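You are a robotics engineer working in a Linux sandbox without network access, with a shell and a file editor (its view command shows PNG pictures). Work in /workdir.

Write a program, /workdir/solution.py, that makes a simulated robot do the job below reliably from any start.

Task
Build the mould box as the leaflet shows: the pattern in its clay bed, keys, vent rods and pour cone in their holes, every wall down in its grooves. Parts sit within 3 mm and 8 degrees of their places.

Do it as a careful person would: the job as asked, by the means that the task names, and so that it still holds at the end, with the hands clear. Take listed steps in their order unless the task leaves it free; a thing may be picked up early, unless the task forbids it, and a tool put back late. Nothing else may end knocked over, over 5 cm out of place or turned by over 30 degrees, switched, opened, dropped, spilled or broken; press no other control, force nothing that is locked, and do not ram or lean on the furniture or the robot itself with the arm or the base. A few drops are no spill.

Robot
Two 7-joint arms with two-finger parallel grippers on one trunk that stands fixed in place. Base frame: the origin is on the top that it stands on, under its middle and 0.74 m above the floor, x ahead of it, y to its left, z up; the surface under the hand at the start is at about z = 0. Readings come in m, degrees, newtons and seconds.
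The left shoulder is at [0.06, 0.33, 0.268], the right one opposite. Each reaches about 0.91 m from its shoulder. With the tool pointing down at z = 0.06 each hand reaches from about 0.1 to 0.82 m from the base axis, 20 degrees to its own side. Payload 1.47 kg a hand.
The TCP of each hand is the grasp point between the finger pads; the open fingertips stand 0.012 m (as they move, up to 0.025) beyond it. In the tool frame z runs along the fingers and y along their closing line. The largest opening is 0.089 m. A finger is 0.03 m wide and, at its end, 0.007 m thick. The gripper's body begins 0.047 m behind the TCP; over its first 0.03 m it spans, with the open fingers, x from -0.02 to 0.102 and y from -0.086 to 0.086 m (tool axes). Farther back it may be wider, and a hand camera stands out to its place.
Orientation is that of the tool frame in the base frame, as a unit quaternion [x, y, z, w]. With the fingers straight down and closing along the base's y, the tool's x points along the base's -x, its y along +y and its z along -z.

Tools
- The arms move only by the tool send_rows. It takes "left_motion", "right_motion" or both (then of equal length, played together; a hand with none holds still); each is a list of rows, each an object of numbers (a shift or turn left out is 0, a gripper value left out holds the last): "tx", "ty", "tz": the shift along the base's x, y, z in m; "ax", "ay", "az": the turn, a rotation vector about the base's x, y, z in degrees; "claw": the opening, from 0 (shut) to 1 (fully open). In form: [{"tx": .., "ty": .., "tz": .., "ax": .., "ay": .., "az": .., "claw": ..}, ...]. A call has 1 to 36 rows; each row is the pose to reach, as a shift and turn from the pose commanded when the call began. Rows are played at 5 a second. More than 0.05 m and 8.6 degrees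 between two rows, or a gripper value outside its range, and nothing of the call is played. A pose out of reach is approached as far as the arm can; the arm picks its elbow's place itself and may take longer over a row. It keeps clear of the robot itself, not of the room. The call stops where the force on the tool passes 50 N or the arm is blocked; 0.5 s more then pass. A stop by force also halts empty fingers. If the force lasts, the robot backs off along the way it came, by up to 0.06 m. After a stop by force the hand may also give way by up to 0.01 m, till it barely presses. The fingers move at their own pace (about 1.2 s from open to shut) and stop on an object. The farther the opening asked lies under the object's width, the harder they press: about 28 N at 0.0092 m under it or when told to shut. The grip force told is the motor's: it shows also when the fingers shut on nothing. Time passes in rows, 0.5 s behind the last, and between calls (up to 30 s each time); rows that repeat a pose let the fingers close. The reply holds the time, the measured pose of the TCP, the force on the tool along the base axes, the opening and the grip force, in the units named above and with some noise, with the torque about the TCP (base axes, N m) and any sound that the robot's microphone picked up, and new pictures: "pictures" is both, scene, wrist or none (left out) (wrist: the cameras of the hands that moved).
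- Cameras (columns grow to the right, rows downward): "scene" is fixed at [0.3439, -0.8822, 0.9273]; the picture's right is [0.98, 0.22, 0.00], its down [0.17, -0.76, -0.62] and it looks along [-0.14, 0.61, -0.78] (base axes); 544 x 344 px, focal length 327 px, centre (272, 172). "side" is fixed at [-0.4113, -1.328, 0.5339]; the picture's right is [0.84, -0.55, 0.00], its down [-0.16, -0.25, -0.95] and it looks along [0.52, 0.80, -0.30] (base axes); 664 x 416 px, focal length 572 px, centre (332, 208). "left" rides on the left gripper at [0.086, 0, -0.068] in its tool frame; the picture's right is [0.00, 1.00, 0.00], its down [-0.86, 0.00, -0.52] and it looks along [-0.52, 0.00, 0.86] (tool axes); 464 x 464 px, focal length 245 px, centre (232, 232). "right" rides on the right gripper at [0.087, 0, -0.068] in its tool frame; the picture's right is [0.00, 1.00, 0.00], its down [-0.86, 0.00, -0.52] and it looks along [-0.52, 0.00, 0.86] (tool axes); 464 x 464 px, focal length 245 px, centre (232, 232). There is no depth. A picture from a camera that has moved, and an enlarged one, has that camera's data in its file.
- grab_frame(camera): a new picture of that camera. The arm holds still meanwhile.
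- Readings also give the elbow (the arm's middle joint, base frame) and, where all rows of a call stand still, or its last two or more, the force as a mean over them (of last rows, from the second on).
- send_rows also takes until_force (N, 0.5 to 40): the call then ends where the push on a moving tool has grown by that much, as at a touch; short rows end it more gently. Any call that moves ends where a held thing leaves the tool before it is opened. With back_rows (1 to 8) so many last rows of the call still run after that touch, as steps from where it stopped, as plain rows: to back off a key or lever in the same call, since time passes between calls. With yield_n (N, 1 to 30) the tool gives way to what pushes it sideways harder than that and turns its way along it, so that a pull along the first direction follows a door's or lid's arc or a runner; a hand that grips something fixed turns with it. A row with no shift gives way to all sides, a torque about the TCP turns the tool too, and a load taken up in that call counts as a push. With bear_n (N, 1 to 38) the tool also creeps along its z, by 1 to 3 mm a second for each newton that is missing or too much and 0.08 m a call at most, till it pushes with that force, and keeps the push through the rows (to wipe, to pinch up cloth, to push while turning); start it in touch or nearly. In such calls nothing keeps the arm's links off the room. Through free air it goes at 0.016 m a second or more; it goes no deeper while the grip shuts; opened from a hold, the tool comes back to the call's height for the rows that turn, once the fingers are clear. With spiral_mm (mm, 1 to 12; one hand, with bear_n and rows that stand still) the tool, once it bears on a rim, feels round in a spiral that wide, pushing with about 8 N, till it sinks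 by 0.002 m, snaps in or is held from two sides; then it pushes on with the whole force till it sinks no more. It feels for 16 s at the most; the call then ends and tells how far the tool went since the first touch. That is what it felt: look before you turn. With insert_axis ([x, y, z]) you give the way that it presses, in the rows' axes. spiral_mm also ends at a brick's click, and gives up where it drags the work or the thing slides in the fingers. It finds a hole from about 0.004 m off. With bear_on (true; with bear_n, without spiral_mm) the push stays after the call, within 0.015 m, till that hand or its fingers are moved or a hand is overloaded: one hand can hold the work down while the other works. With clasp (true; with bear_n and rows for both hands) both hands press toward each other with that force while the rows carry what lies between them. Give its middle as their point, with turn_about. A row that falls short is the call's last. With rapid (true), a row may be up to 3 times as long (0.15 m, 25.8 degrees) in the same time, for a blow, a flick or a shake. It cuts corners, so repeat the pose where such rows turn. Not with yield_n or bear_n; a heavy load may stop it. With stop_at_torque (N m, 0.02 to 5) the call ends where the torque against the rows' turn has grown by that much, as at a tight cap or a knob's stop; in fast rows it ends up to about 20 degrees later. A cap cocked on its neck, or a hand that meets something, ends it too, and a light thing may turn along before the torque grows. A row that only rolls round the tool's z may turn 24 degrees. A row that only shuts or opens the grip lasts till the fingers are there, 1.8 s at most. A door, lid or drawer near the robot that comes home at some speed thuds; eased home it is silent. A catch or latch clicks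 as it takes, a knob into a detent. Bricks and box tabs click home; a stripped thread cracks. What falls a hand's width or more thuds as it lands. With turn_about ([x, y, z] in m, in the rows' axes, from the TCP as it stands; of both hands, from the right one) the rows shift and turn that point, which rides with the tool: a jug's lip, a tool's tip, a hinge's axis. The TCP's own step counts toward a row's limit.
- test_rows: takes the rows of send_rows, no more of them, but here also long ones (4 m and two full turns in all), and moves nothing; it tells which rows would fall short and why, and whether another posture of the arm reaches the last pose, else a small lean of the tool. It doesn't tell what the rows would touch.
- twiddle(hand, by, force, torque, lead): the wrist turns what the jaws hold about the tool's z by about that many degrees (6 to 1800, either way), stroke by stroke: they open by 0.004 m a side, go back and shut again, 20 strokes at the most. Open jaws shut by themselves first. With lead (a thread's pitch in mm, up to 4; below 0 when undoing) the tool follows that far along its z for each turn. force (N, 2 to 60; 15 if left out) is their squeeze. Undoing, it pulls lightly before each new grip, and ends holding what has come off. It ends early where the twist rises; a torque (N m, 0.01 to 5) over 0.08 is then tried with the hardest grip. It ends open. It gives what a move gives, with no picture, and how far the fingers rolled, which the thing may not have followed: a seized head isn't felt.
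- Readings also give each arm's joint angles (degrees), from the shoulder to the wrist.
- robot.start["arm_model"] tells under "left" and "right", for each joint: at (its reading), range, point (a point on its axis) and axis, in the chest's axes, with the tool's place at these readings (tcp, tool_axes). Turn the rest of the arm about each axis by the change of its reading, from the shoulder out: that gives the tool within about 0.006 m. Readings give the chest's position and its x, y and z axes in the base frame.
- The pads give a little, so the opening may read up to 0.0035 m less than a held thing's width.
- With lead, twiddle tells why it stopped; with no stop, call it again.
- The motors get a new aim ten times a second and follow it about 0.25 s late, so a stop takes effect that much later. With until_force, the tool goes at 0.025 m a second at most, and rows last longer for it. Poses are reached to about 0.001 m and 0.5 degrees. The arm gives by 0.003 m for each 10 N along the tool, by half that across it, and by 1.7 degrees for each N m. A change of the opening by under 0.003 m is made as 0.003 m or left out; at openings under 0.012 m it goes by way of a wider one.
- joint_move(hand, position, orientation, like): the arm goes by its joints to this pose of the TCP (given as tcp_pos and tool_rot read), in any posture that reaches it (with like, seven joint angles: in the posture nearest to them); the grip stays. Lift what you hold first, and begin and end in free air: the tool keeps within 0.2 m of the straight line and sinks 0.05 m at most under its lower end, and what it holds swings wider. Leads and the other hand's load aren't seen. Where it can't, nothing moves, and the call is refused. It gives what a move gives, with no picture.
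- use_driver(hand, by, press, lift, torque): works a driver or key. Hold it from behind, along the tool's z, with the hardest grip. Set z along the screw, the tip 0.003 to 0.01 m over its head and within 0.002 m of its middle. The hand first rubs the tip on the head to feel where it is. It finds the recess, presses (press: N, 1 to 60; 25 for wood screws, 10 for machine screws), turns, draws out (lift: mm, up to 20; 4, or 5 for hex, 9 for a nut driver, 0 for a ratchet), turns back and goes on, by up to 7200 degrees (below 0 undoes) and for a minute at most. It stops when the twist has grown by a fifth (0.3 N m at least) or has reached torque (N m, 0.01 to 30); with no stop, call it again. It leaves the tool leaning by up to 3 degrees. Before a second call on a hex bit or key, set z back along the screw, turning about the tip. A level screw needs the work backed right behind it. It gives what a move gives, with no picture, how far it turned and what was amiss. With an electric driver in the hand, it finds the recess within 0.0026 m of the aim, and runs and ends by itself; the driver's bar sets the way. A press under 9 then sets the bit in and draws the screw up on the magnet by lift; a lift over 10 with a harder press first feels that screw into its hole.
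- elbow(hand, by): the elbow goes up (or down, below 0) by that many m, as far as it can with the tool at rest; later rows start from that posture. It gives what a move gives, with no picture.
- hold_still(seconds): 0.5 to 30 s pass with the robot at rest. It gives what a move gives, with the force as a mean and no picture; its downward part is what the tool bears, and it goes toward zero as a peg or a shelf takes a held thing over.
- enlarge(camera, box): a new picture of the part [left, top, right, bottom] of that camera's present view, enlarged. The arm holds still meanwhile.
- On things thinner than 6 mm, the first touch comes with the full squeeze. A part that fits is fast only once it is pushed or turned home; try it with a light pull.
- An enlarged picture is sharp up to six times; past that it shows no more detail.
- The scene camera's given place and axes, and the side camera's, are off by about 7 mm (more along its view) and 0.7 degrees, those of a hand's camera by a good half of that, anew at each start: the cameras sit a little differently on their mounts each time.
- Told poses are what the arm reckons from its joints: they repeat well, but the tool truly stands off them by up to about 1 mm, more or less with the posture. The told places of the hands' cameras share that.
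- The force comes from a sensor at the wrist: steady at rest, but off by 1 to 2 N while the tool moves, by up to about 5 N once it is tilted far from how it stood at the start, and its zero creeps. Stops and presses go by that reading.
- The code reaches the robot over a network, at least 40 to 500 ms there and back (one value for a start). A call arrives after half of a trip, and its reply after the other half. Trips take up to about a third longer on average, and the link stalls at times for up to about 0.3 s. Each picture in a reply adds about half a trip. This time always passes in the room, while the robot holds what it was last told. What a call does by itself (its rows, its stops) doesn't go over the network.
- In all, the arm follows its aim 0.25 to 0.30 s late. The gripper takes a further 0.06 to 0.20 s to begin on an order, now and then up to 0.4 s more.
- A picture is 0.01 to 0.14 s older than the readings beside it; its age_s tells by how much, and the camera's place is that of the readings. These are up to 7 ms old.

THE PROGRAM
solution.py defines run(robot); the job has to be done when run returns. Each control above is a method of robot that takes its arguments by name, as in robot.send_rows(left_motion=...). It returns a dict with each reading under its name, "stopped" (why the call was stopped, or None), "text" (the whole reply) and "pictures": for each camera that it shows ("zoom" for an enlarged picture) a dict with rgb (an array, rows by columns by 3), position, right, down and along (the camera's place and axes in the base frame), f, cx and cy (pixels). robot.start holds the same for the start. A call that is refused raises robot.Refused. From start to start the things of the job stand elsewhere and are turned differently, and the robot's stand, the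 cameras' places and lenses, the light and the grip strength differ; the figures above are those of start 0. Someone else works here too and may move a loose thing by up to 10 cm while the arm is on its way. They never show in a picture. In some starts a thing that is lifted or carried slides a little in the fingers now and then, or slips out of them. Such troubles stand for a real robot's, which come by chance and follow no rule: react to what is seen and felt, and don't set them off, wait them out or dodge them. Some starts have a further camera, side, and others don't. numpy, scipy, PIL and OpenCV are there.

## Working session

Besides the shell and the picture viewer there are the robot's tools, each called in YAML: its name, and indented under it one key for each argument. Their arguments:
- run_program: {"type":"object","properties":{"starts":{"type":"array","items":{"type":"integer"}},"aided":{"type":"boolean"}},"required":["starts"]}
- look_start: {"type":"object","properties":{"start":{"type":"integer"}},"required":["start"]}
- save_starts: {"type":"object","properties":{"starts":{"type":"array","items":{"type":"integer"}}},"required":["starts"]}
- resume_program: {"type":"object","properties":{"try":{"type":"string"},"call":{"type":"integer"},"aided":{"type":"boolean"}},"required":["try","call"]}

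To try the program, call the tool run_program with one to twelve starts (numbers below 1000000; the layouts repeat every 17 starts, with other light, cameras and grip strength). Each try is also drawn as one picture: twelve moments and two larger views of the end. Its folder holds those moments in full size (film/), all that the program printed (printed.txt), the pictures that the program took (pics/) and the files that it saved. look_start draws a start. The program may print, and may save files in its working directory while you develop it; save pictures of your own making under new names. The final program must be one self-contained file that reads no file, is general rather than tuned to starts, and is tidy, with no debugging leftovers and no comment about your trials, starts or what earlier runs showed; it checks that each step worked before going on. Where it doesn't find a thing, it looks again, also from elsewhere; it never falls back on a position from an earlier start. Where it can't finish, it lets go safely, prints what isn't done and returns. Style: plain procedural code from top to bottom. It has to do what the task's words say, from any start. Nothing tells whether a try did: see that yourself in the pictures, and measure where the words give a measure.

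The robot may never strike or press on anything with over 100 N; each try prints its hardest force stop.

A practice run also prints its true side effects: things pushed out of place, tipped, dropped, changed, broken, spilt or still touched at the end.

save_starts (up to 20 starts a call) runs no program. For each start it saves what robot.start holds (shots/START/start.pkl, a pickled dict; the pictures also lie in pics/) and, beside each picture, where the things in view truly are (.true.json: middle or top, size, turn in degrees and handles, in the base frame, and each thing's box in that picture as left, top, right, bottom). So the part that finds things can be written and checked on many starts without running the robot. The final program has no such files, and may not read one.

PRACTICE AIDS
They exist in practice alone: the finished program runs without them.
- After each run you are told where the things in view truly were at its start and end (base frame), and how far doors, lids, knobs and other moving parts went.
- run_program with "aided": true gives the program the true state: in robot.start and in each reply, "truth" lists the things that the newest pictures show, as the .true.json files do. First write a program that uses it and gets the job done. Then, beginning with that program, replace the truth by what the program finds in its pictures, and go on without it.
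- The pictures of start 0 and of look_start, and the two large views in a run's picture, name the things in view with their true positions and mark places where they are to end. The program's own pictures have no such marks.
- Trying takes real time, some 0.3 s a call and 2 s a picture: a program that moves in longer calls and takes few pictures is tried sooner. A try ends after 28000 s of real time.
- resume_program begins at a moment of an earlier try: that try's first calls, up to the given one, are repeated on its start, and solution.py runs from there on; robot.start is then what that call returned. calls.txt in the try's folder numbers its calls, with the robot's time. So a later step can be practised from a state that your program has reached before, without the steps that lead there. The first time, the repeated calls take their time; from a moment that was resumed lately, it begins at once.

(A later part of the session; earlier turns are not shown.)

View /workdir/view/s.png

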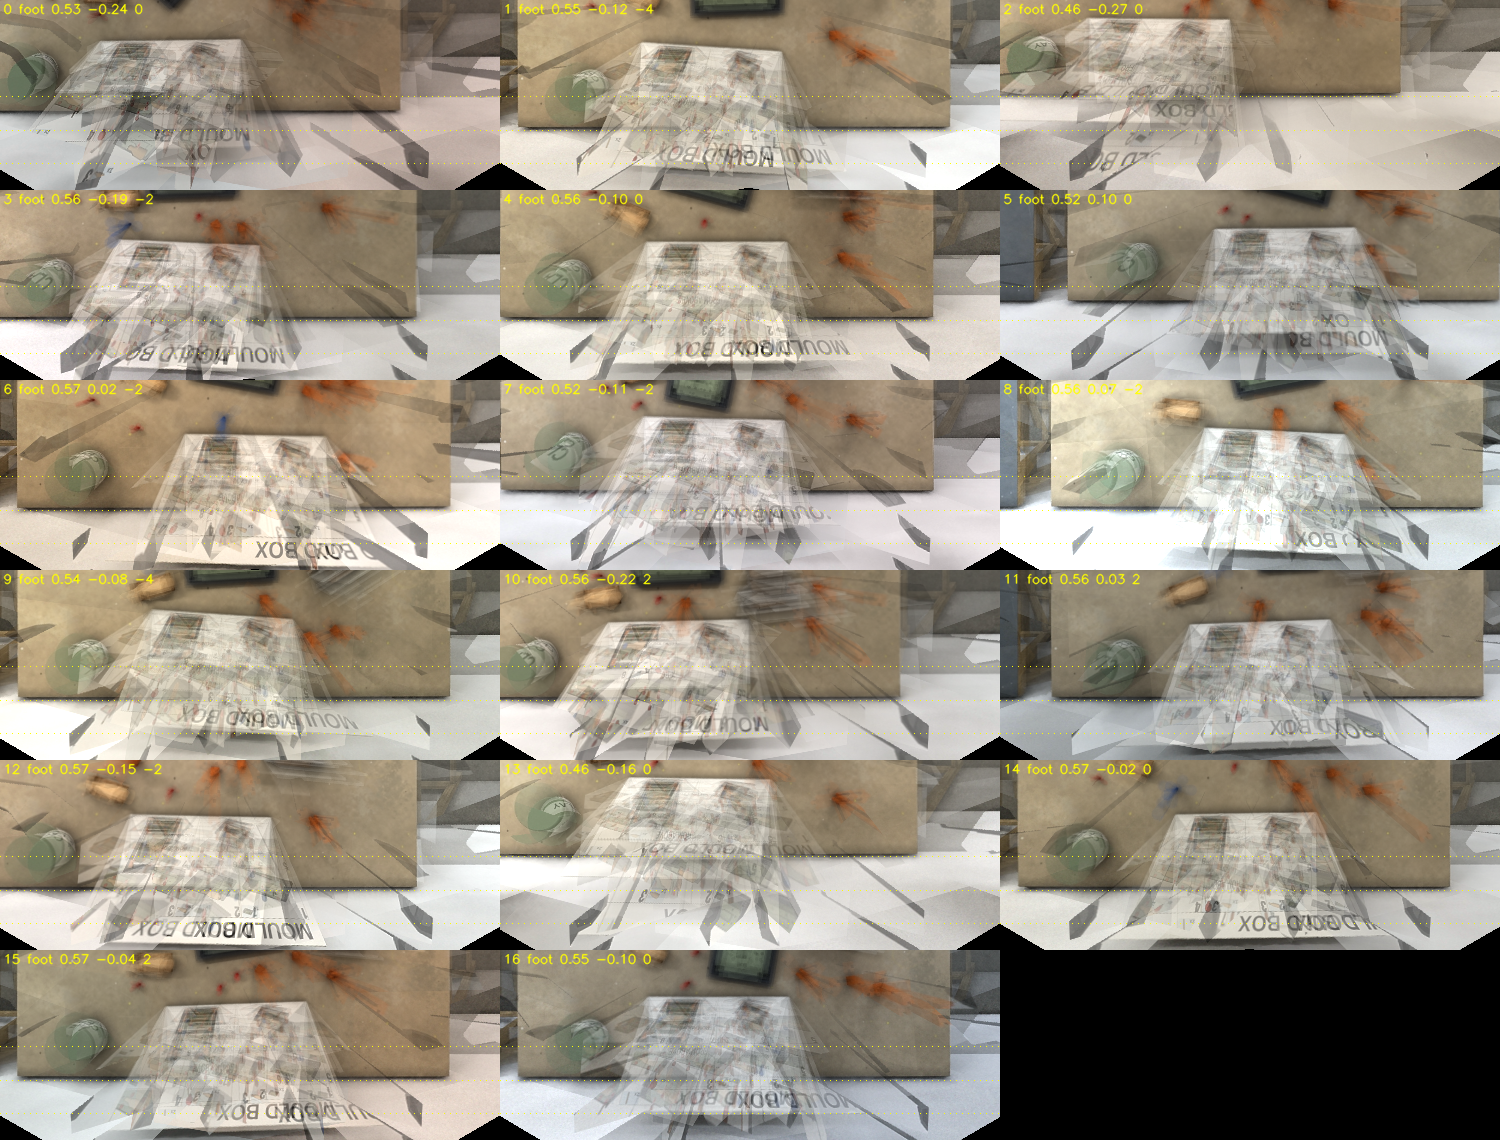

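```bash
cd /workdir && wc -l src/*.py && cat src/a_head.py src/b_model.py src/c_motion.py
```

```text
    83 src/a_head.py
    86 src/b_model.py
   199 src/c_motion.py
    96 src/d_vision.py
   237 src/e_fit.py
   279 src/f_find.py
   343 src/g_plan.py
   594 src/h_job.py
    78 src/x_dev.py
  1995 total
"""Builds the mould box: pattern, keys, vent rods, pour cone, corner posts, short walls, long walls."""
import collections
import contextlib
import functools
import itertools

import cv2
import numpy as np
from scipy import ndimage
from scipy.spatial import ConvexHull, KDTree
from scipy.spatial.transform import Rotation

MM = 0.001
HANDS = ("left", "right")
SIDE = {"left": 1, "right": -1}
SHOULDER = {"left": np.array([0.06, 0.33, 0.268]), "right": np.array([0.06, -0.33, 0.268])}
FULL_OPENING = 0.0888
# The wrist's bending joint lies so far behind the TCP, and so far beside the tool's axis.
WRIST_BACK, WRIST_ASIDE = 0.247, 0.076
UP = np.array([0.0, 0.0, 1.0])


# ---------------------------------------------------------------- poses (4 x 4 matrices, degrees)

def unit(v):
    return v / np.linalg.norm(v, axis=-1, keepdims=True)


def wrap(angle):
    return (angle + 180.0) % 360.0 - 180.0


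def heading(v):
    return np.degrees(np.arctan2(v[1], v[0]))


def pose_of(position=(0, 0, 0), turn=(0, 0, 0)):
    pose = np.eye(4)
    pose[:3, :3] = Rotation.from_rotvec(turn, degrees=True).as_matrix()
    pose[:3, 3] = position
    return pose


def turn_of(matrix):
    return Rotation.from_matrix(matrix[:3, :3]).as_rotvec(degrees=True)


def inverse(pose):
    back = np.eye(4)
    back[:3, :3] = pose[:3, :3].T
    back[:3, 3] = -pose[:3, 3] @ pose[:3, :3]
    return back


def apply(pose, points):
    return np.asarray(points) @ pose[:3, :3].T + pose[:3, 3]


def shifted(pose, by):
    moved = pose.copy()
    moved[:3, 3] += by
    return moved


def gap_between(first, second):
    """How far two poses lie apart, and by how many degrees they are turned."""
    cosine = (np.trace(first[:3, :3].T @ second[:3, :3]) - 1) / 2
    return np.linalg.norm(second[:3, 3] - first[:3, 3]), np.degrees(np.arccos(np.clip(cosine, -1, 1)))


def is_near(first, second, shift, turn):
    return all(np.less_equal(gap_between(first, second), (shift, turn)))


def blend(first, second, part):
    pose = pose_of(turn=turn_of(second @ inverse(first)) * part) @ first
    pose[:3, 3] = first[:3, 3] + (second[:3, 3] - first[:3, 3]) * part
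    return pose


def tool_pose(position, yaw, tilt=0.0):
    """Fingers down with the camera's side toward yaw; a tilt above 0 lifts the camera's side."""
    return pose_of(position, (0, 0, yaw)) @ pose_of(turn=(0, -tilt, 0)) @ pose_of(turn=(180, 0, 0))


# ---------------------------------------------------------------- shapes (lists of convex pieces, given in mm)

def box(x, y, z):
    return np.array(list(itertools.product(x, y, z))) * MM


def lathe(*profile):
    angles = np.radians(np.arange(0, 360, 15))
    return np.array([(r * np.cos(a), r * np.sin(a), z) for r, z in profile for a in angles]) * MM


# A part's frame has its origin in the middle of its foot and z along its height; bulk is how high up its colour
# is thickest. rests are the heights of that point (mm) and the slopes of z from the vertical in which it stays put.
# A post has its grooves on its +x and +y faces.
PARTS = {
    "pattern": dict(colour="pale", length=0.118, bulk=0.045, width=0.040, rests=[(28, 90), (19.9, 91.4), (45, 0)],
                    shape=[lathe((21, 0), (19.5, 63), (10, 85)), lathe((10, 85), (9.7, 118))]),
    "key": dict(colour="red", length=0.029, bulk=0.018, width=0.0148, rests=[(18, 0), (7.4, 90), (11, 180)],
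                shape=[lathe((2.8, 0), (4, 2), (4, 12)),
                       lathe((7.4, 12), (7.4, 21), (6.9, 24), (5.3, 26.8), (2.9, 28.5), (0.1, 29))]),
    "rod": dict(colour="brass", length=0.060, bulk=0.030, width=0.006, rests=[(36, 0), (3, 90)],
                shape=[lathe((2, 0), (3, 1.5), (3, 58.5), (2, 60))]),
    "cone": dict(colour="blue", length=0.058, bulk=0.040, width=0.0285, rests=[(40, 0), (12.7, 80.2), (18, 180)],
                 shape=[lathe((3.6, 0), (5, 2), (5, 12)), lathe((8, 12), (8, 24)),
                        lathe((8, 24), (14.25, 48), (14.25, 58))]),
    "post": dict(colour="orange", length=0.088, bulk=0.044, width=0.0258, rests=[(44, 0), (12.9, 90)],
                 shape=[box((-12.9, 12.9), (-12.9, 12.9), (0, 88))]),
    "short wall": dict(colour="white", length=0.072, bulk=0.036, width=0.006, rests=[(42, 0)],
                       shape=[box((-55.5, 55.5), (-3, 3), (0, 72))]),
    "long wall": dict(colour="white", length=0.072, bulk=0.036, width=0.006, rests=[(42, 0)],
                      shape=[box((-93.5, 93.5), (-3, 3), (0, 72))]),
}
ROUND = ("pattern", "key", "rod", "cone")
WALLS = ("short wall", "long wall")
HEADED = ("pattern", "key", "cone")

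# The board's frame lies on the table under its middle, with x toward the pour cone's hole.
CLAY_TOP = 0.052
BOARD_SHAPE = [box((-128, 128), (-90, 90), (0, 24)), box((-95.6, 95.6), (-47.3, 47.3), (24, 52)),
               box((-85.2, 85.2), (-57.7, 57.7), (24, 52))]
CLAY_OUTLINE = [(95.6, 47.3), (85.2, 47.3), (85.2, 57.7), (-85.2, 57.7), (-85.2, 47.3), (-95.6, 47.3)]
BED_OUTLINE = [(-60.35, 21.35), (2.8, 19.9), (24.8, 10.55), (58.35, 9.85)]
HOLE_RADIUS = {"key": 4.2, "rod": 3.2, "cone": 5.2}

# The places of the parts in the leaflet's order: kind, foot (mm), turn (degrees), depth it goes in (mm).
PLACES = [
    ("pattern", (-60, 0, 51.6), (0, 90, 0), 21.4),
    ("key", (40, 36, 40), (0, 0, 0), 12), ("key", (40, -36, 40), (0, 0, 0), 12),
    ("key", (-40, 40, 40), (0, 0, 0), 12), ("key", (-40, -40, 40), (0, 0, 0), 12),
    ("rod", (-75, 18, 38), (0, 0, 0), 14), ("rod", (-75, -18, 38), (0, 0, 0), 14),
    ("cone", (74, 0, 40), (0, 0, 0), 12),
    ("post", (100, 62, 10.4), (0, 0, 180), 13.6), ("post", (-100, 62, 10.4), (0, 0, -90), 13.6),
    ("post", (-100, -62, 10.4), (0, 0, 0), 13.6), ("post", (100, -62, 10.4), (0, 0, 90), 13.6),
    ("short wall", (100, 0, 24), (0, 0, 90), 74.4), ("short wall", (-100, 0, 24), (0, 0, 90), 74.4),
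    ("long wall", (0, 62, 24), (0, 0, 0), 74.4), ("long wall", (0, -62, 24), (0, 0, 0), 74.4),
]


# Edges of an open finger as its hand's camera sees them, in the tool's frame (mm).
FINGERTIP_EDGES = [((15, 51.8, 3.5), (15, 51.8, 9.5)), ((15, 51.1, 10.5), (15, 47.8, 10.5)),
                   ((13, 44.6, 11), (-13, 44.6, 11)), ((-15, 44.6, 9), (-15, 44.6, -14))]
# The room that a held part may take, in the tool's frame.
LOAD_BOX = box((-95, 95), (-22, 22), (0, 100))


def fingertip(opening):
    """How far the fingertips stand beyond the TCP."""
    return np.sqrt(0.055 ** 2 - (opening / 2 - 0.009) ** 2) - 0.030


def finger_boxes(opening):
    gap, tip = opening / 2 / MM, fingertip(opening) / MM
    boxes = [box((-16, 16), (-gap - 42, gap + 42), (-80, tip - 48))]
    for side in (1, -1):
        boxes.append(box((-16, 16), (side * gap, side * (gap + 7)), (tip - 48, tip)))
        boxes.append(box((-9, 9), (side * gap, side * (gap + 13.5)), (tip - 48, tip - 8)))
    return boxes


def hand_boxes(opening):
    return finger_boxes(opening) + [
        box((-24, 24), (-62, 62), (-100, -47)), box((-64, 44), (-62, 62), (-160, -90)),
        box((66, 104), (-18, 18), (-90, -47)), box((0, 104), (-14, 14), (-145, -85)),
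        box((-55, 55), (-55, 55), (-300, -160))]


# ---------------------------------------------------------------- moving the arms

class Trouble(Exception):
    """A step did not work."""


def note(job, reply):
    job["now"].update({name: value for name, value in reply.items() if name.startswith(HANDS)})
    return reply


def measured(job, hand):
    pose = pose_of(job["now"][hand + "_tcp_pos"])
    pose[:3, :3] = Rotation.from_quat(job["now"][hand + "_tool_rot"]).as_matrix()
    return pose


def opening_of(job, hand):
    return job["now"][hand + "_gripper_width"]


def rows_for(start, poses, opening=None):
    claw = {} if opening is None else {"claw": float(np.clip(opening / FULL_OPENING, 0, 1))}
    steps = [np.r_[pose[:3, 3] - start[:3, 3], turn_of(pose @ inverse(start))].tolist() for pose in poses]
    return [dict(zip(("tx", "ty", "tz", "ax", "ay", "az"), step), **claw) for step in steps]


def straight(start, goal, step=0.04):
    shift, turn = gap_between(start, goal)
    count = int(max(shift / step, turn / 7.5)) + 1
    return [blend(start, goal, part) for part in np.arange(1, count + 1) / count]


def send(job, hand, poses, opening=None, **options):
    """Moves the tool through these poses in one call; returns why it stopped, or None.

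    Rows count from the pose last commanded. That is kept as the hand's aim, and held close to the readings.
    """
    rows = rows_for(job["aim"][hand], poses, opening)
    stopped = note(job, job["robot"].send_rows(**{hand + "_motion": rows}, **options))["stopped"]
    arrived = not stopped and "bear_n" not in options and is_near(measured(job, hand), poses[-1], 0.002, 1.5)
    job["aim"][hand] = blend(poses[-1], measured(job, hand), 0.2 if arrived else 1.0)
    return stopped


def follow(job, hand, poses, opening=None):
    """Moves the tool through these poses in free air and checks that it got there."""
    for part in np.array_split(np.arange(len(poses)), len(poses) // 30 + 1):
        stopped = send(job, hand, straight(job["aim"][hand], poses[part[0]]) + [poses[i] for i in part[1:]], opening)
        if stopped:
            raise Trouble(f"the {hand} arm was {stopped}")
        if not is_near(measured(job, hand), poses[part[-1]], 0.006, 3):
            job["shunned"].append((hand, poses[-1]))
            raise Trouble(f"the {hand} arm fell short")


def move(job, hand, goal, opening=None, step=0.04):
    follow(job, hand, straight(job["aim"][hand], goal, step), opening)


def rise(job, hand, by, step=0.04):
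    move(job, hand, shifted(job["aim"][hand], UP * by), step=step)


def feel(job, hand, goal, force, step=0.003):
    """Moves slowly toward goal till the tool meets that force; returns whether it did."""
    start = job["aim"][hand]
    stopped = send(job, hand, straight(start, goal, max(step, gap_between(start, goal)[0] / 34)), until_force=force)
    if not stopped and not is_near(measured(job, hand), goal, 0.004, 3):
        job["shunned"].append((hand, goal))
        raise Trouble(f"the {hand} arm fell short")
    return bool(stopped)


def height_over(job, hand, pose):
    return measured(job, hand)[2, 3] - pose[2, 3]


def set_opening(job, hand, opening):
    send(job, hand, [job["aim"][hand]] * 3, opening)


def around_base(hand, pose):
    """A pose as seen from the arm's base: radius, bearing, height, the hand's turn from the bearing, its tilt."""
    offset = pose[:3, 3] - SHOULDER[hand]
    yaw = heading(pose[:3, 1]) + 90.0
    lean = pose[0, 2] * np.cos(np.radians(yaw)) + pose[1, 2] * np.sin(np.radians(yaw))
    return np.array([np.hypot(*offset[:2]), heading(offset), pose[2, 3], wrap(yaw - heading(offset)),
                     np.degrees(np.arctan2(lean, -pose[2, 2]))])


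def from_base(hand, radius, bearing, height, turn, tilt):
    position = apply(pose_of((*SHOULDER[hand][:2], height), (0, 0, bearing)), [radius, 0, 0])
    return tool_pose(position, bearing + turn, tilt)


def sweep(hand, first, last):
    """Poses from one place round the arm's base to another; the wrist never winds past its seam."""
    change = last - first
    length = np.linalg.norm([change[0], change[2], np.radians(change[1]) * max(first[0], last[0])])
    count = int(max(length / 0.045, np.hypot(change[1] + change[3], change[4]) / 8)) + 1
    return [from_base(hand, *(first + change * part)) for part in np.arange(1, count + 1) / count]


def clearance(points, pose, boxes, enough=0.012):
    """The distance from the boxes of a hand in this pose to the nearest point, up to enough."""
    local = apply(inverse(pose), points)
    corners = np.vstack(boxes)
    local = local[((local > corners.min(0) - enough) & (local < corners.max(0) + enough)).all(1)]
    gaps = [np.maximum(np.maximum(piece.min(0) - local, local - piece.max(0)), 0) for piece in boxes]
    return min(np.sqrt((gap ** 2).sum(1).min(initial=enough ** 2)) for gap in gaps)


def stops_to(job, hand, goal):
    """Places round the arm's base: where the hand is, high enough over that to clear all, as high over goal, goal."""
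    start, wound = job["aim"][hand], SIDE[hand] * job["now"][hand + "_joint angles"][6]
    ends = [around_base(hand, start), around_base(hand, goal)]
    ends[0][3] = wound + wrap(ends[0][3] - wound)
    if is_near(shifted(start, UP * (goal - start)[2, 3]), goal, 0.02, 15) and abs(ends[1][3] - ends[0][3]) < 90:
        return [ends[0], ends[0], ends[0], ends[1]]
    tall, boxes = job["fixtures"][job["fixtures"][:, 2] > 0.1], hand_boxes(0.05) + [LOAD_BOX]
    for height in (0.22, 0.26, 0.30, 0.34, 0.38):
        tops = [np.r_[max(end[0], 0.2), end[1], max(end[2], height), end[3:]] for end in ends]
        if all(clearance(tall, pose, boxes) > 0.004 for pose in sweep(hand, *tops)[:-1]):
            break
    return [ends[0], tops[0], tops[1], ends[1]]


def route_to(job, hand, goal):
    """Poses up from where the hand is, across over everything and down to goal."""
    stops = stops_to(job, hand, goal)
    return [pose for first, last in zip(stops, stops[1:]) for pose in sweep(hand, first, last)][:-1] + [goal]


def swing(job, hand, place):
    """Takes the hand to a nearby place round its base by the joints, in the posture with the elbow up."""
    pose = from_base(hand, *place)
    radius, bearing = around_base(hand, shifted(pose, -WRIST_BACK * pose[:3, 2]))[:2]
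    like = [-SIDE[hand] * bearing, 190 * (radius - 0.46), 0, 110 - 200 * (radius - 0.45), 0, 80,
            SIDE[hand] * (place[1] + place[3] - bearing)]
    stopped = note(job, job["robot"].joint_move(
        hand=hand, position=pose[:3, 3].tolist(), orientation=Rotation.from_matrix(pose[:3, :3]).as_quat().tolist(),
        like=np.array(like).tolist()))["stopped"]
    job["aim"][hand] = measured(job, hand) if stopped else pose
    if stopped:
        raise Trouble(f"the {hand} arm was {stopped}")


def go_over(job, hand, goal, opening=None):
    """Takes the hand up, across over everything and down to goal."""
    start, first, last, end = stops_to(job, hand, goal)
    if np.abs(first - start).max() > 0.002:
        follow(job, hand, sweep(hand, start, first), opening)
    count = int(np.ceil(np.max(np.abs(last - first) / (0.3, 65, 0.3, 360, 90))))
    places = [first + (last - first) * (step + 1) / count for step in range(count)]
    for before, place in zip([first] + places, places):
        try:
            swing(job, hand, place)
        except job["robot"].Refused:
            DEV('swing refused', hand=hand, place=place)  #dev
            follow(job, hand, sweep(hand, before, place))
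    poses = sweep(hand, last, end)[:-1] + [goal]
    follow(job, hand, poses + [goal] * (len(poses) < 3 and opening is not None) * 2, opening)


def in_reach(job, hand, poses, opening=None):
    """Asks the robot whether the arm can follow these poses from where it is."""
    chosen = [poses[i] for i in np.unique(np.linspace(0, len(poses) - 1, 36).round().astype(int))]
    try:
        reply = job["robot"].test_rows(**{hand + "_motion": rows_for(job["aim"][hand], chosen, opening)})
    except job["robot"].Refused:
        DEV('test refused', n=len(poses))  #dev
        return False
    if "fall short" in reply["text"]: DEV('test', hand=hand, end=around_base(hand, poses[-1]), rows=len(chosen), why=reply["text"][reply["text"].find('('):][:70].replace('\n', ' '))  #dev
    return "fall short" not in reply["text"]


def station(hand, bearing, radius=0.37, height=0.38, turn=-90, tilt=15):
    """A high pose from which a hand looks at the table; bearing and turn count toward the arm's own side."""
    return from_base(hand, radius, bearing * SIDE[hand], height, turn * SIDE[hand], tilt)


def park(job, hand):
    rest = station(hand, 70, 0.33, 0.36, tilt=0)
    if not is_near(measured(job, hand), rest, 0.02, 180):
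        go_over(job, hand, rest)


def other(hand):
    return HANDS[1 - HANDS.index(hand)]


def travel(job, hand, goal, opening=None):
    """Takes the hand to goal over the top of everything, with the other arm out of the way."""
    park(job, other(hand))
    go_over(job, hand, goal, opening)
    job["working"] = hand
```

```bash
cd /workdir && cat src/g_plan.py
```

```text
# ---------------------------------------------------------------- choosing grips

# Ways to hold a part: the tool's tilts from the part's z (degrees); the height of a point on the part's axis, how far
# it lies from the fingertips and from the pads' middle line toward the part's top (mm); a cost.
# The costly ones are for parts that have fallen over.
GRIPS = {
    "pattern": [((90,), 49, 7, 0, 0), ((90,), 49, 2.5, 0, 3), ((45,), 45, 0, 6, 4)],
    "key": [((0,), 19, 5.5, 0, 0), ((20, 35), 19, 4, -9, 0), ((35,), 17, 0, 8, 4), ((45,), 17, 0, 6.7, 4),
            ((55,), 17, 0, 4.5, 4), ((90,), 17, 6, 0, 4), ((125, 135), 16.5, 0, 0, 4), ((180,), 16, 4, 0, 4)],
    "rod": [((0, 20, 35), 49, 20, 0, 0), ((0, 20, 35), 49, 11, 0, 1), ((35, 45, 55), 46, 0, 13.3, 4),
            ((90,), 30, 2, 0, 4)],
    "cone": [((0, 20, 35), 53, 20, 0, 0), ((0, 20, 35), 53, 8, 0, 1), ((25, 35, 45), 40, 0, 0, 4),
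             ((80,), 48, 9, 0, 4), ((125, 135), 52, 0, 9, 4), ((180,), 45, 10, 0, 4)],
    "post": [((0, 20, 35), 77, 20, 0, 0), ((0, 20, 35), 77, 11, 0, 1), ((35, 45, 55), 62, 0, 0, 4),
             ((90,), 44, 9, 0, 4), ((90,), 44, -8, 0, 6)],
    "short wall": [((0, 20, 35), 61, 12, 0, 0)],
    "long wall": [((0, 20, 35), 61, 12, 0, 0)],
}
HOVER = 0.035
# Where the hands meet to pass on a wall, and how far off the wall's middle the second one takes it.
MEETING = np.array([0.36, 0.0, 0.22])
TAKEN_AT = 0.028


def surface_points(pieces):
    points = []
    for piece in pieces:
        axes = [np.linspace(low, high, int((high - low) / CELL) + 2) for low, high in zip(piece.min(0), piece.max(0))]
        lattice = np.stack(np.meshgrid(*axes), -1).reshape(-1, 3)
        planes = ConvexHull(piece).equations
        height = (lattice @ planes[:, :3].T + planes[:, 3]).max(1)
        points += [piece, lattice[(height < 1e-6) & (height > -0.7 * CELL)]]
    return np.vstack(points)


@functools.lru_cache(None)
def surface_of(kind):
    return surface_points(BOARD_SHAPE if kind == "board" else PARTS[kind]["shape"])


def fixture_points(heights):
    """Points on the fixtures of a height map, and on the robot's own bases and mast."""
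    for centre, radius, height in [(SHOULDER[hand][:2], 0.064, 0.012) for hand in HANDS] + [((0, 0), 0.05, 0.3)]:
        heights = np.maximum(heights, height * (np.linalg.norm(GRID - centre, axis=2) < radius))
    points = [np.c_[GRID[heights > 0], heights[heights > 0]]]
    for level in np.arange(0.006, 0.3, 0.012):
        rim = (heights > level) & ~ndimage.binary_erosion(heights > level)
        points.append(np.c_[GRID[rim], np.full(rim.sum(), level)])
    return np.vstack(points)


def seat_of(job, place):
    return job["board"] @ place["pose"]


def known_parts(job, but=None):
    """Kind and pose of each part that lies about or is built in, except the thing or place but."""
    return ([(thing["kind"], thing["pose"]) for thing in job["things"] if thing is not but]
            + [(place["kind"], seat_of(job, place)) for place in job["places"] if place["filled"] and place is not but])


def obstacles_for(job, thing):
    """Points on all that stands about besides this thing: those of the board, and the rest.

    What looks like a wooden holder right where the thing lies on the table is the thing itself.
    """
    rest, fixtures = [apply(pose, surface_of(kind)) for kind, pose in known_parts(job, thing)], job["fixtures"]
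    if thing and lowest_point(thing["kind"], thing["pose"]) < 0.003:
        apart = KDTree(apply(thing["pose"], surface_of(thing["kind"]))[:, :2]).query(fixtures[:, :2])[0]
        fixtures = fixtures[(apart > 0.008) | (fixtures[:, 2] > 0.02)]
    return apply(job["board"], surface_of("board")), np.vstack(rest + [fixtures])


def crowding(obstacles, pose, openings):
    """The cost of a hand's nearness to things; infinite where it would touch them or the table."""
    boxes = [piece for opening in openings for piece in hand_boxes(opening)]
    lowest = apply(pose, np.array(boxes))[..., 2].min(1)
    if lowest.min() < -0.002 or lowest[len(finger_boxes(0)):len(hand_boxes(0))].min() < 0.004:
        return np.inf
    board, rest = (clearance(points, pose, boxes) for points in obstacles)
    if min(board, rest) < 0.0005:
        return np.inf
    return 4 * (1 - rest / 0.012) ** 3 + (1 - board / 0.012) ** 3


def strain(job, hand, pose):
    """The cost of a pose for an arm; infinite where it can hardly be reached."""
    wrist = pose[:3, 3] - WRIST_BACK * pose[:3, 2]
    if wrist[2] < 0.145 or abs(pose[2, 1]) > 0.5:
        return np.inf
    _, bearing, _, turn, tilt = around_base(hand, pose)
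    offset = (wrist - SHOULDER[hand]) @ pose[:3, :3]
    span = np.hypot(offset[2], np.hypot(*offset[:2]) - WRIST_ASIDE)
    apart = np.hypot(*(wrist - SHOULDER[other(hand)])[:2])
    if not 0.107 < span < 0.665 or apart < 0.17 or abs(turn) > 150 or abs(bearing) > 125:
        return np.inf
    limits = [1.5 * ramp(span, 0.17, 0.11), ramp(span, 0.53, 0.665), ramp(apart, 0.25, 0.17), ramp(abs(turn), 95, 150),
              ramp(-SIDE[hand] * bearing, 45, 70)]
    shunned = sum((gap_between(pose, old)[1] < 20) + 0.4 * (pose[:3, 2] @ old[:3, 2] > 0.97)
                  for arm, old in job["shunned"] if arm == hand and np.hypot(*(pose - old)[:2, 3]) < 0.04)
    return 3 * np.square(limits).sum() + abs(turn) / 300 + abs(tilt) / 15 + 10 * abs(pose[2, 1]) + 4 * shunned


def is_upright(pose):
    return pose[2, 2] > 0.999


def is_plumb(pose):
    return abs(pose[2, 2]) > 0.999


def turned(pose, turns):
    return [pose @ pose_of(turn=(0, 0, turn)) for turn in turns]


def alike_poses(kind, pose):
    """The poses that such a part can't be told apart in."""
    if kind in ROUND and is_plumb(pose):
        return turned(pose, range(0, 360, 15))
    if kind in ROUND:
        pose = pose_along(kind, apply(pose, [0, 0, PARTS[kind]["bulk"]]), pose[:3, 2])
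    poses = turned(pose, (0,) if kind == "post" else (0, 180))
    if kind not in HEADED and not is_upright(pose):
        axis = unit(np.array([1, kind == "post", 0], float))
        poses += [alike @ pose_of((0, 0, PARTS[kind]["length"]), 180 * axis) for alike in poses]
    return poses


def grips_for(kind):
    """Ways in which the hand may hold a part: the tool's pose in the part's frame, the width held and a cost."""
    width, grips = PARTS[kind]["width"], []
    sides = (0, 90, 180, 270) if kind == "post" else (0,)
    alongs = (0, 26, -26) if kind in WALLS else (0,)
    for tilts, height, depth, offset, cost in GRIPS[kind]:
        for tilt, side, along in itertools.product(np.union1d(tilts, np.negative(tilts)), sides, alongs):
            pads = pose_of((-np.sign(tilt) * offset * MM, 0, depth * MM - fingertip(width)))
            grips.append(dict(pose=tool_pose((along * MM, 0, height * MM), side, tilt) @ pads, width=width,
                              cost=cost + abs(along) / 50))
    return grips


def long_axis(kind, pose):
    return pose[:3, 0 if kind in WALLS else 2]


def rough_grips(kind, pose, tilts=(0, 25, -25), offsets=(0, 11, 18, 25, 35, 45)):
    """Ways to get hold of a part from above just as it lies, at any turn and off the middle of the pads."""
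    def contacts(local):
        between = local[np.abs(local[:, 0]) < 0.015]
        return np.array([between[side * between[:, 1] >= (side * between[:, 1]).max() - 0.0005].mean(0)
                         for side in (-1, 1)]) if len(between) > 8 else np.full((2, 3), np.nan)

    points, grips = apply(pose, surface_of(kind)), []
    offsets = np.union1d(offsets, np.negative(offsets))
    for turn, tilt, offset, depth in itertools.product(range(0, 360, 15), tilts, offsets, (0.006, 0.003)):
        tool = tool_pose(apply(pose, [0, 0, PARTS[kind]["bulk"]]), heading(long_axis(kind, pose)) + turn, tilt)
        tool = tool @ pose_of((offset * MM, 0, 0))
        widest = contacts(apply(inverse(tool), points))
        width = widest[1, 1] - widest[0, 1]
        if not 0.5 * PARTS[kind]["width"] < width < 0.077:
            continue
        tool = tool @ pose_of((0, widest[:, 1].mean(), widest[:, 2].max() + depth - fingertip(width)))
        tool = shifted(tool, UP * max(0.0, 0.0005 - apply(tool, np.vstack(finger_boxes(width)))[:, 2].min()))
        local = apply(inverse(tool), points)
        across = np.diff(contacts(local[local[:, 2] < fingertip(width) - 0.002]), axis=0)[0]
        if across[1] > width - 0.001 and clearance(points, tool, hand_boxes(width + 0.006)) > 0.001:
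            cost = abs(offset) / 15 + 12 * np.hypot(*across[::2]) / width + 100 * width - 400 * depth
            grips.append(dict(pose=inverse(pose) @ tool, width=width, cost=cost))
    return grips


def open_seats(job, thing):
    """The open places as targets for a part. A post has to stand before its grooves can be seen."""
    kind = thing["kind"]
    return [dict(place=place, pose=pose, depth=place["depth"], cost=0.0) for place in job["places"]
            if place["kind"] == kind and not place["filled"] and (kind != "post" or is_upright(thing["pose"]))
            for pose in alike_poses(kind, seat_of(job, place))]


def standing_at(kind, spot):
    """The poses in which a part may be stood on a spot of the table."""
    return [] if kind == "pattern" else turned(pose_of((*spot[:2], 0)), range(0, 360, 30))


def lying_at(kind, spot):
    """The poses in which a part may be laid on a spot of the table: along or across the way to an arm's base."""
    height, slope = next(rest for rest in PARTS[kind]["rests"][::-1] if rest[1] % 180)
    axes = [(pose_of(turn=(0, 0, heading(spot - SHOULDER[hand][:2]) + side)) @ pose_of(turn=(0, slope, 0)))[:3, 2]
            for hand, side in itertools.product(HANDS, range(0, 360, 90))]
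    return [pose for axis in axes for pose in turned(pose_along(kind, (*spot, height * MM), axis), (0, 180))]


def as_it_lies(kind, pose, point, headings):
    """The poses of a part that keeps its slope, with its middle over a point and its lowest end at that height."""
    level = shifted(pose, -np.r_[middle(kind, pose)[:2], lowest_point(kind, pose)])
    return [pose_of(point, (0, 0, toward - heading(long_axis(kind, pose)))) @ level for toward in headings]


def on_table(poses, cost, **memory):
    return [dict(place=None, pose=pose, depth=0.0, cost=cost, memory=dict(memory)) for pose in poses]


def free_spots(job, thing, roughly=False):
    """Targets on the table where a part can be set down, to be gripped anew or by the other hand."""
    def clear(poses, gap):
        return [pose for pose in poses if nearest.query(apply(pose, surface_of(kind)[::5])[:, :2])[0].min() > gap]

    kind, nearest = thing["kind"], KDTree(np.vstack(obstacles_for(job, thing))[:, :2])
    spots = np.array(list(itertools.product(np.arange(0.14, 0.47, 0.04), np.arange(-0.48, 0.5, 0.04))))
    room = nearest.query(spots)[0]
    costs = [3 * ramp(free, 0.11, 0.04) + 3 * np.linalg.norm(spot - job["board"][:2, 3])
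             + sum(min(strain(job, hand, tool_pose((*spot, 0.05), heading(spot - SHOULDER[hand][:2]))), 3) for hand in HANDS)
             for spot, free in zip(spots, room)]
    targets = []
    for index in [index for index in np.argsort(costs) if room[index] > 0.04][:20]:
        if roughly:
            poses = as_it_lies(kind, thing["pose"], (*spots[index], 0), range(0, 360, 30))
            targets += on_table(clear(poses, 0.03), costs[index], leads_on=True)
            continue
        targets += on_table(clear(standing_at(kind, spots[index]), 0.02), costs[index])
        if kind == "pattern" or not is_upright(thing["pose"]) and kind not in WALLS:
            targets += on_table(clear(lying_at(kind, spots[index]), 0.03), costs[index] + 12)
    return targets


def leads_on(job, thing, target):
    """Whether a part that is set down at a target can be taken on from there: to its place, or onto its foot."""
    if target["place"]:
        return True
    if "leads_on" not in target["memory"]:
        kind, moved = thing["kind"], dict(thing, pose=target["pose"])
        later = dict(job, things=[moved if another is thing else another for another in job["things"]])
        onward = open_seats(later, moved)
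        if not is_upright(moved["pose"]):
            onward += on_table(standing_at(kind, middle(kind, moved["pose"])), 0.0, leads_on=True)
        target["memory"]["leads_on"] = choose_plan(later, moved, grips_for(kind), onward) is not None
    return target["memory"]["leads_on"]


def lowest_tip(tool, width):
    return apply(tool, np.vstack(finger_boxes(width)))[:, 2].min()


def release_gap(target, tool, width):
    """How far above its seat a part has to be let go so that the fingertips stay over the clay."""
    return max(0.0, CLAY_TOP + 0.001 - lowest_tip(tool, width)) if target["place"] else 0.0


def hover_over(kind, pick):
    """The pose over a pick from which the hand looks at the part and comes down."""
    top = np.vstack(placed_shape(kind, pick["pose"]))[:, 2].max()
    return shifted(pick["tool"], UP * (top + HOVER - lowest_tip(pick["tool"], pick["width"])))


def weigh_pick(kind, pick, obstacles):
    """Adds the cost of the room that the fingers have at a pick, and chooses how far they open."""
    cost, pick["opening"] = min((crowding(obstacles, pick["tool"], [opening]) + extra, opening) for opening, extra in
                                zip(np.minimum(pick["width"] + np.array([0.012, 0.006]), FULL_OPENING), (0, 1.5)))
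    pick.update(cost=pick["cost"] + cost, over=hover_over(kind, pick))


def weigh_put(put, obstacles):
    """Adds the cost of the room that the fingers have at a target."""
    gap, opening = release_gap(put, put["tool"], put["width"]), put["width"] + 0.006
    cost = np.inf if gap > 0.45 * put["depth"] else crowding(obstacles, shifted(put["tool"], UP * gap), [put["width"], opening])
    put.update(cost=put["cost"] + cost + 100 * gap, opening=opening, over=shifted(put["tool"], UP * (put["depth"] + HOVER)))


def can_reach(job, hand, end):
    """Asks the robot whether the hand can come down on a pick or put, unless it has just been asked the like."""
    for arm, tool, answer in job["asked"]:
        if arm == hand and is_near(tool, end["tool"], *((0.003, 2) if answer else (0.03, 17))):
            return answer
    park(job, other(hand))
    way = route_to(job, hand, end["over"]) + straight(end["over"], shifted(end["tool"], -0.01 * UP), 0.02)
    job["asked"].append((hand, end["tool"], in_reach(job, hand, way, end["opening"])))
    return job["asked"][-1][2]


def cheapest_first(ends):
    return sorted((end for end in ends if end["cost"] < np.inf), key=lambda end: end["cost"])


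def ends_for(job, hand, grip, ends):
    """Picks or puts: these ends of a way, each with the tool's pose for that grip and the arm's strain there."""
    return cheapest_first(dict(end, tool=end["pose"] @ grip["pose"], width=grip["width"],
                               cost=end["cost"] + strain(job, hand, end["pose"] @ grip["pose"])) for end in ends)


def choose_plan(job, thing, grips, targets):
    """The cheapest way to take a part to one of these targets, or None. Only the cheapest way is looked into further."""
    kind, obstacles, enough = thing["kind"], obstacles_for(job, thing), len(job["asked"]) + 80
    sources = [dict(pose=pose, cost=0.0) for pose in alike_poses(kind, thing["pose"])]
    ways = [dict(hand=hand, grip=grip, cost=grip["cost"] + 0.4 * (hand != job["working"]),
                 picks=ends_for(job, hand, grip, sources), puts=None) for hand in HANDS for grip in grips]
    while len(job["asked"]) < enough:
        ways = [way for way in ways if way["picks"] and way["puts"] != []]
        if not ways:
            break
        way = min(ways, key=lambda way: way["cost"] + sum(ends[0]["cost"] for ends in (way["picks"], way["puts"]) if ends))
        hand, pick, put = way["hand"], way["picks"][0], way["puts"] and way["puts"][0]
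        if "over" not in pick:
            weigh_pick(kind, pick, obstacles)
        elif put is None:
            way["puts"] = ends_for(job, hand, way["grip"], targets)
        elif "over" not in put:
            weigh_put(put, obstacles)
        elif not can_reach(job, hand, pick):
            pick["cost"] = np.inf
        elif not (leads_on(job, thing, put) and can_reach(job, hand, put)):
            put["cost"] = np.inf
        else:
            return dict(hand=hand, thing=thing, pick=pick, put=put, cost=way["cost"] + pick["cost"] + put["cost"])
        way.update(picks=cheapest_first(way["picks"]), puts=way["puts"] and cheapest_first(way["puts"]))
    return None


def choose_put(job, targets):
    """The cheapest of these targets that the part in the hand can be taken to, or None."""
    load, job["asked"] = job["load"], []
    hand, obstacles = load["hand"], obstacles_for(job, None)
    puts = ends_for(job, hand, dict(pose=inverse(load["held"]), width=load["width"]), targets)[:60]
    for put in puts:
        weigh_put(put, obstacles)
    return next((put for put in cheapest_first(puts) if can_reach(job, hand, put)), None)


def plan_for(job, thing):
    """A way to take a part to its place; else to a free spot, or to the other hand, to be gripped anew; or None.

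    A wall that lies flat is taken by its edges, and the other hand takes it from there by its faces.
    """
    kind, job["asked"] = thing["kind"], []
    pose = thing["pose"] = alike_poses(kind, thing["pose"])[0]
    plan = choose_plan(job, thing, grips_for(kind), open_seats(job, thing))
    if plan is None:
        plan = choose_plan(job, thing, grips_for(kind), free_spots(job, thing))
    if plan is None and kind in WALLS and abs(pose[2, 1]) > 0.995:
        meetings = on_table(as_it_lies(kind, pose, MEETING, (0, 180)), 0.0, leads_on=True, meeting=True)
        plan = choose_plan(job, thing, rough_grips(kind, pose, (0,), (11, 25)), meetings)
    return plan or choose_plan(job, thing, rough_grips(kind, pose), free_spots(job, thing, roughly=True))
```

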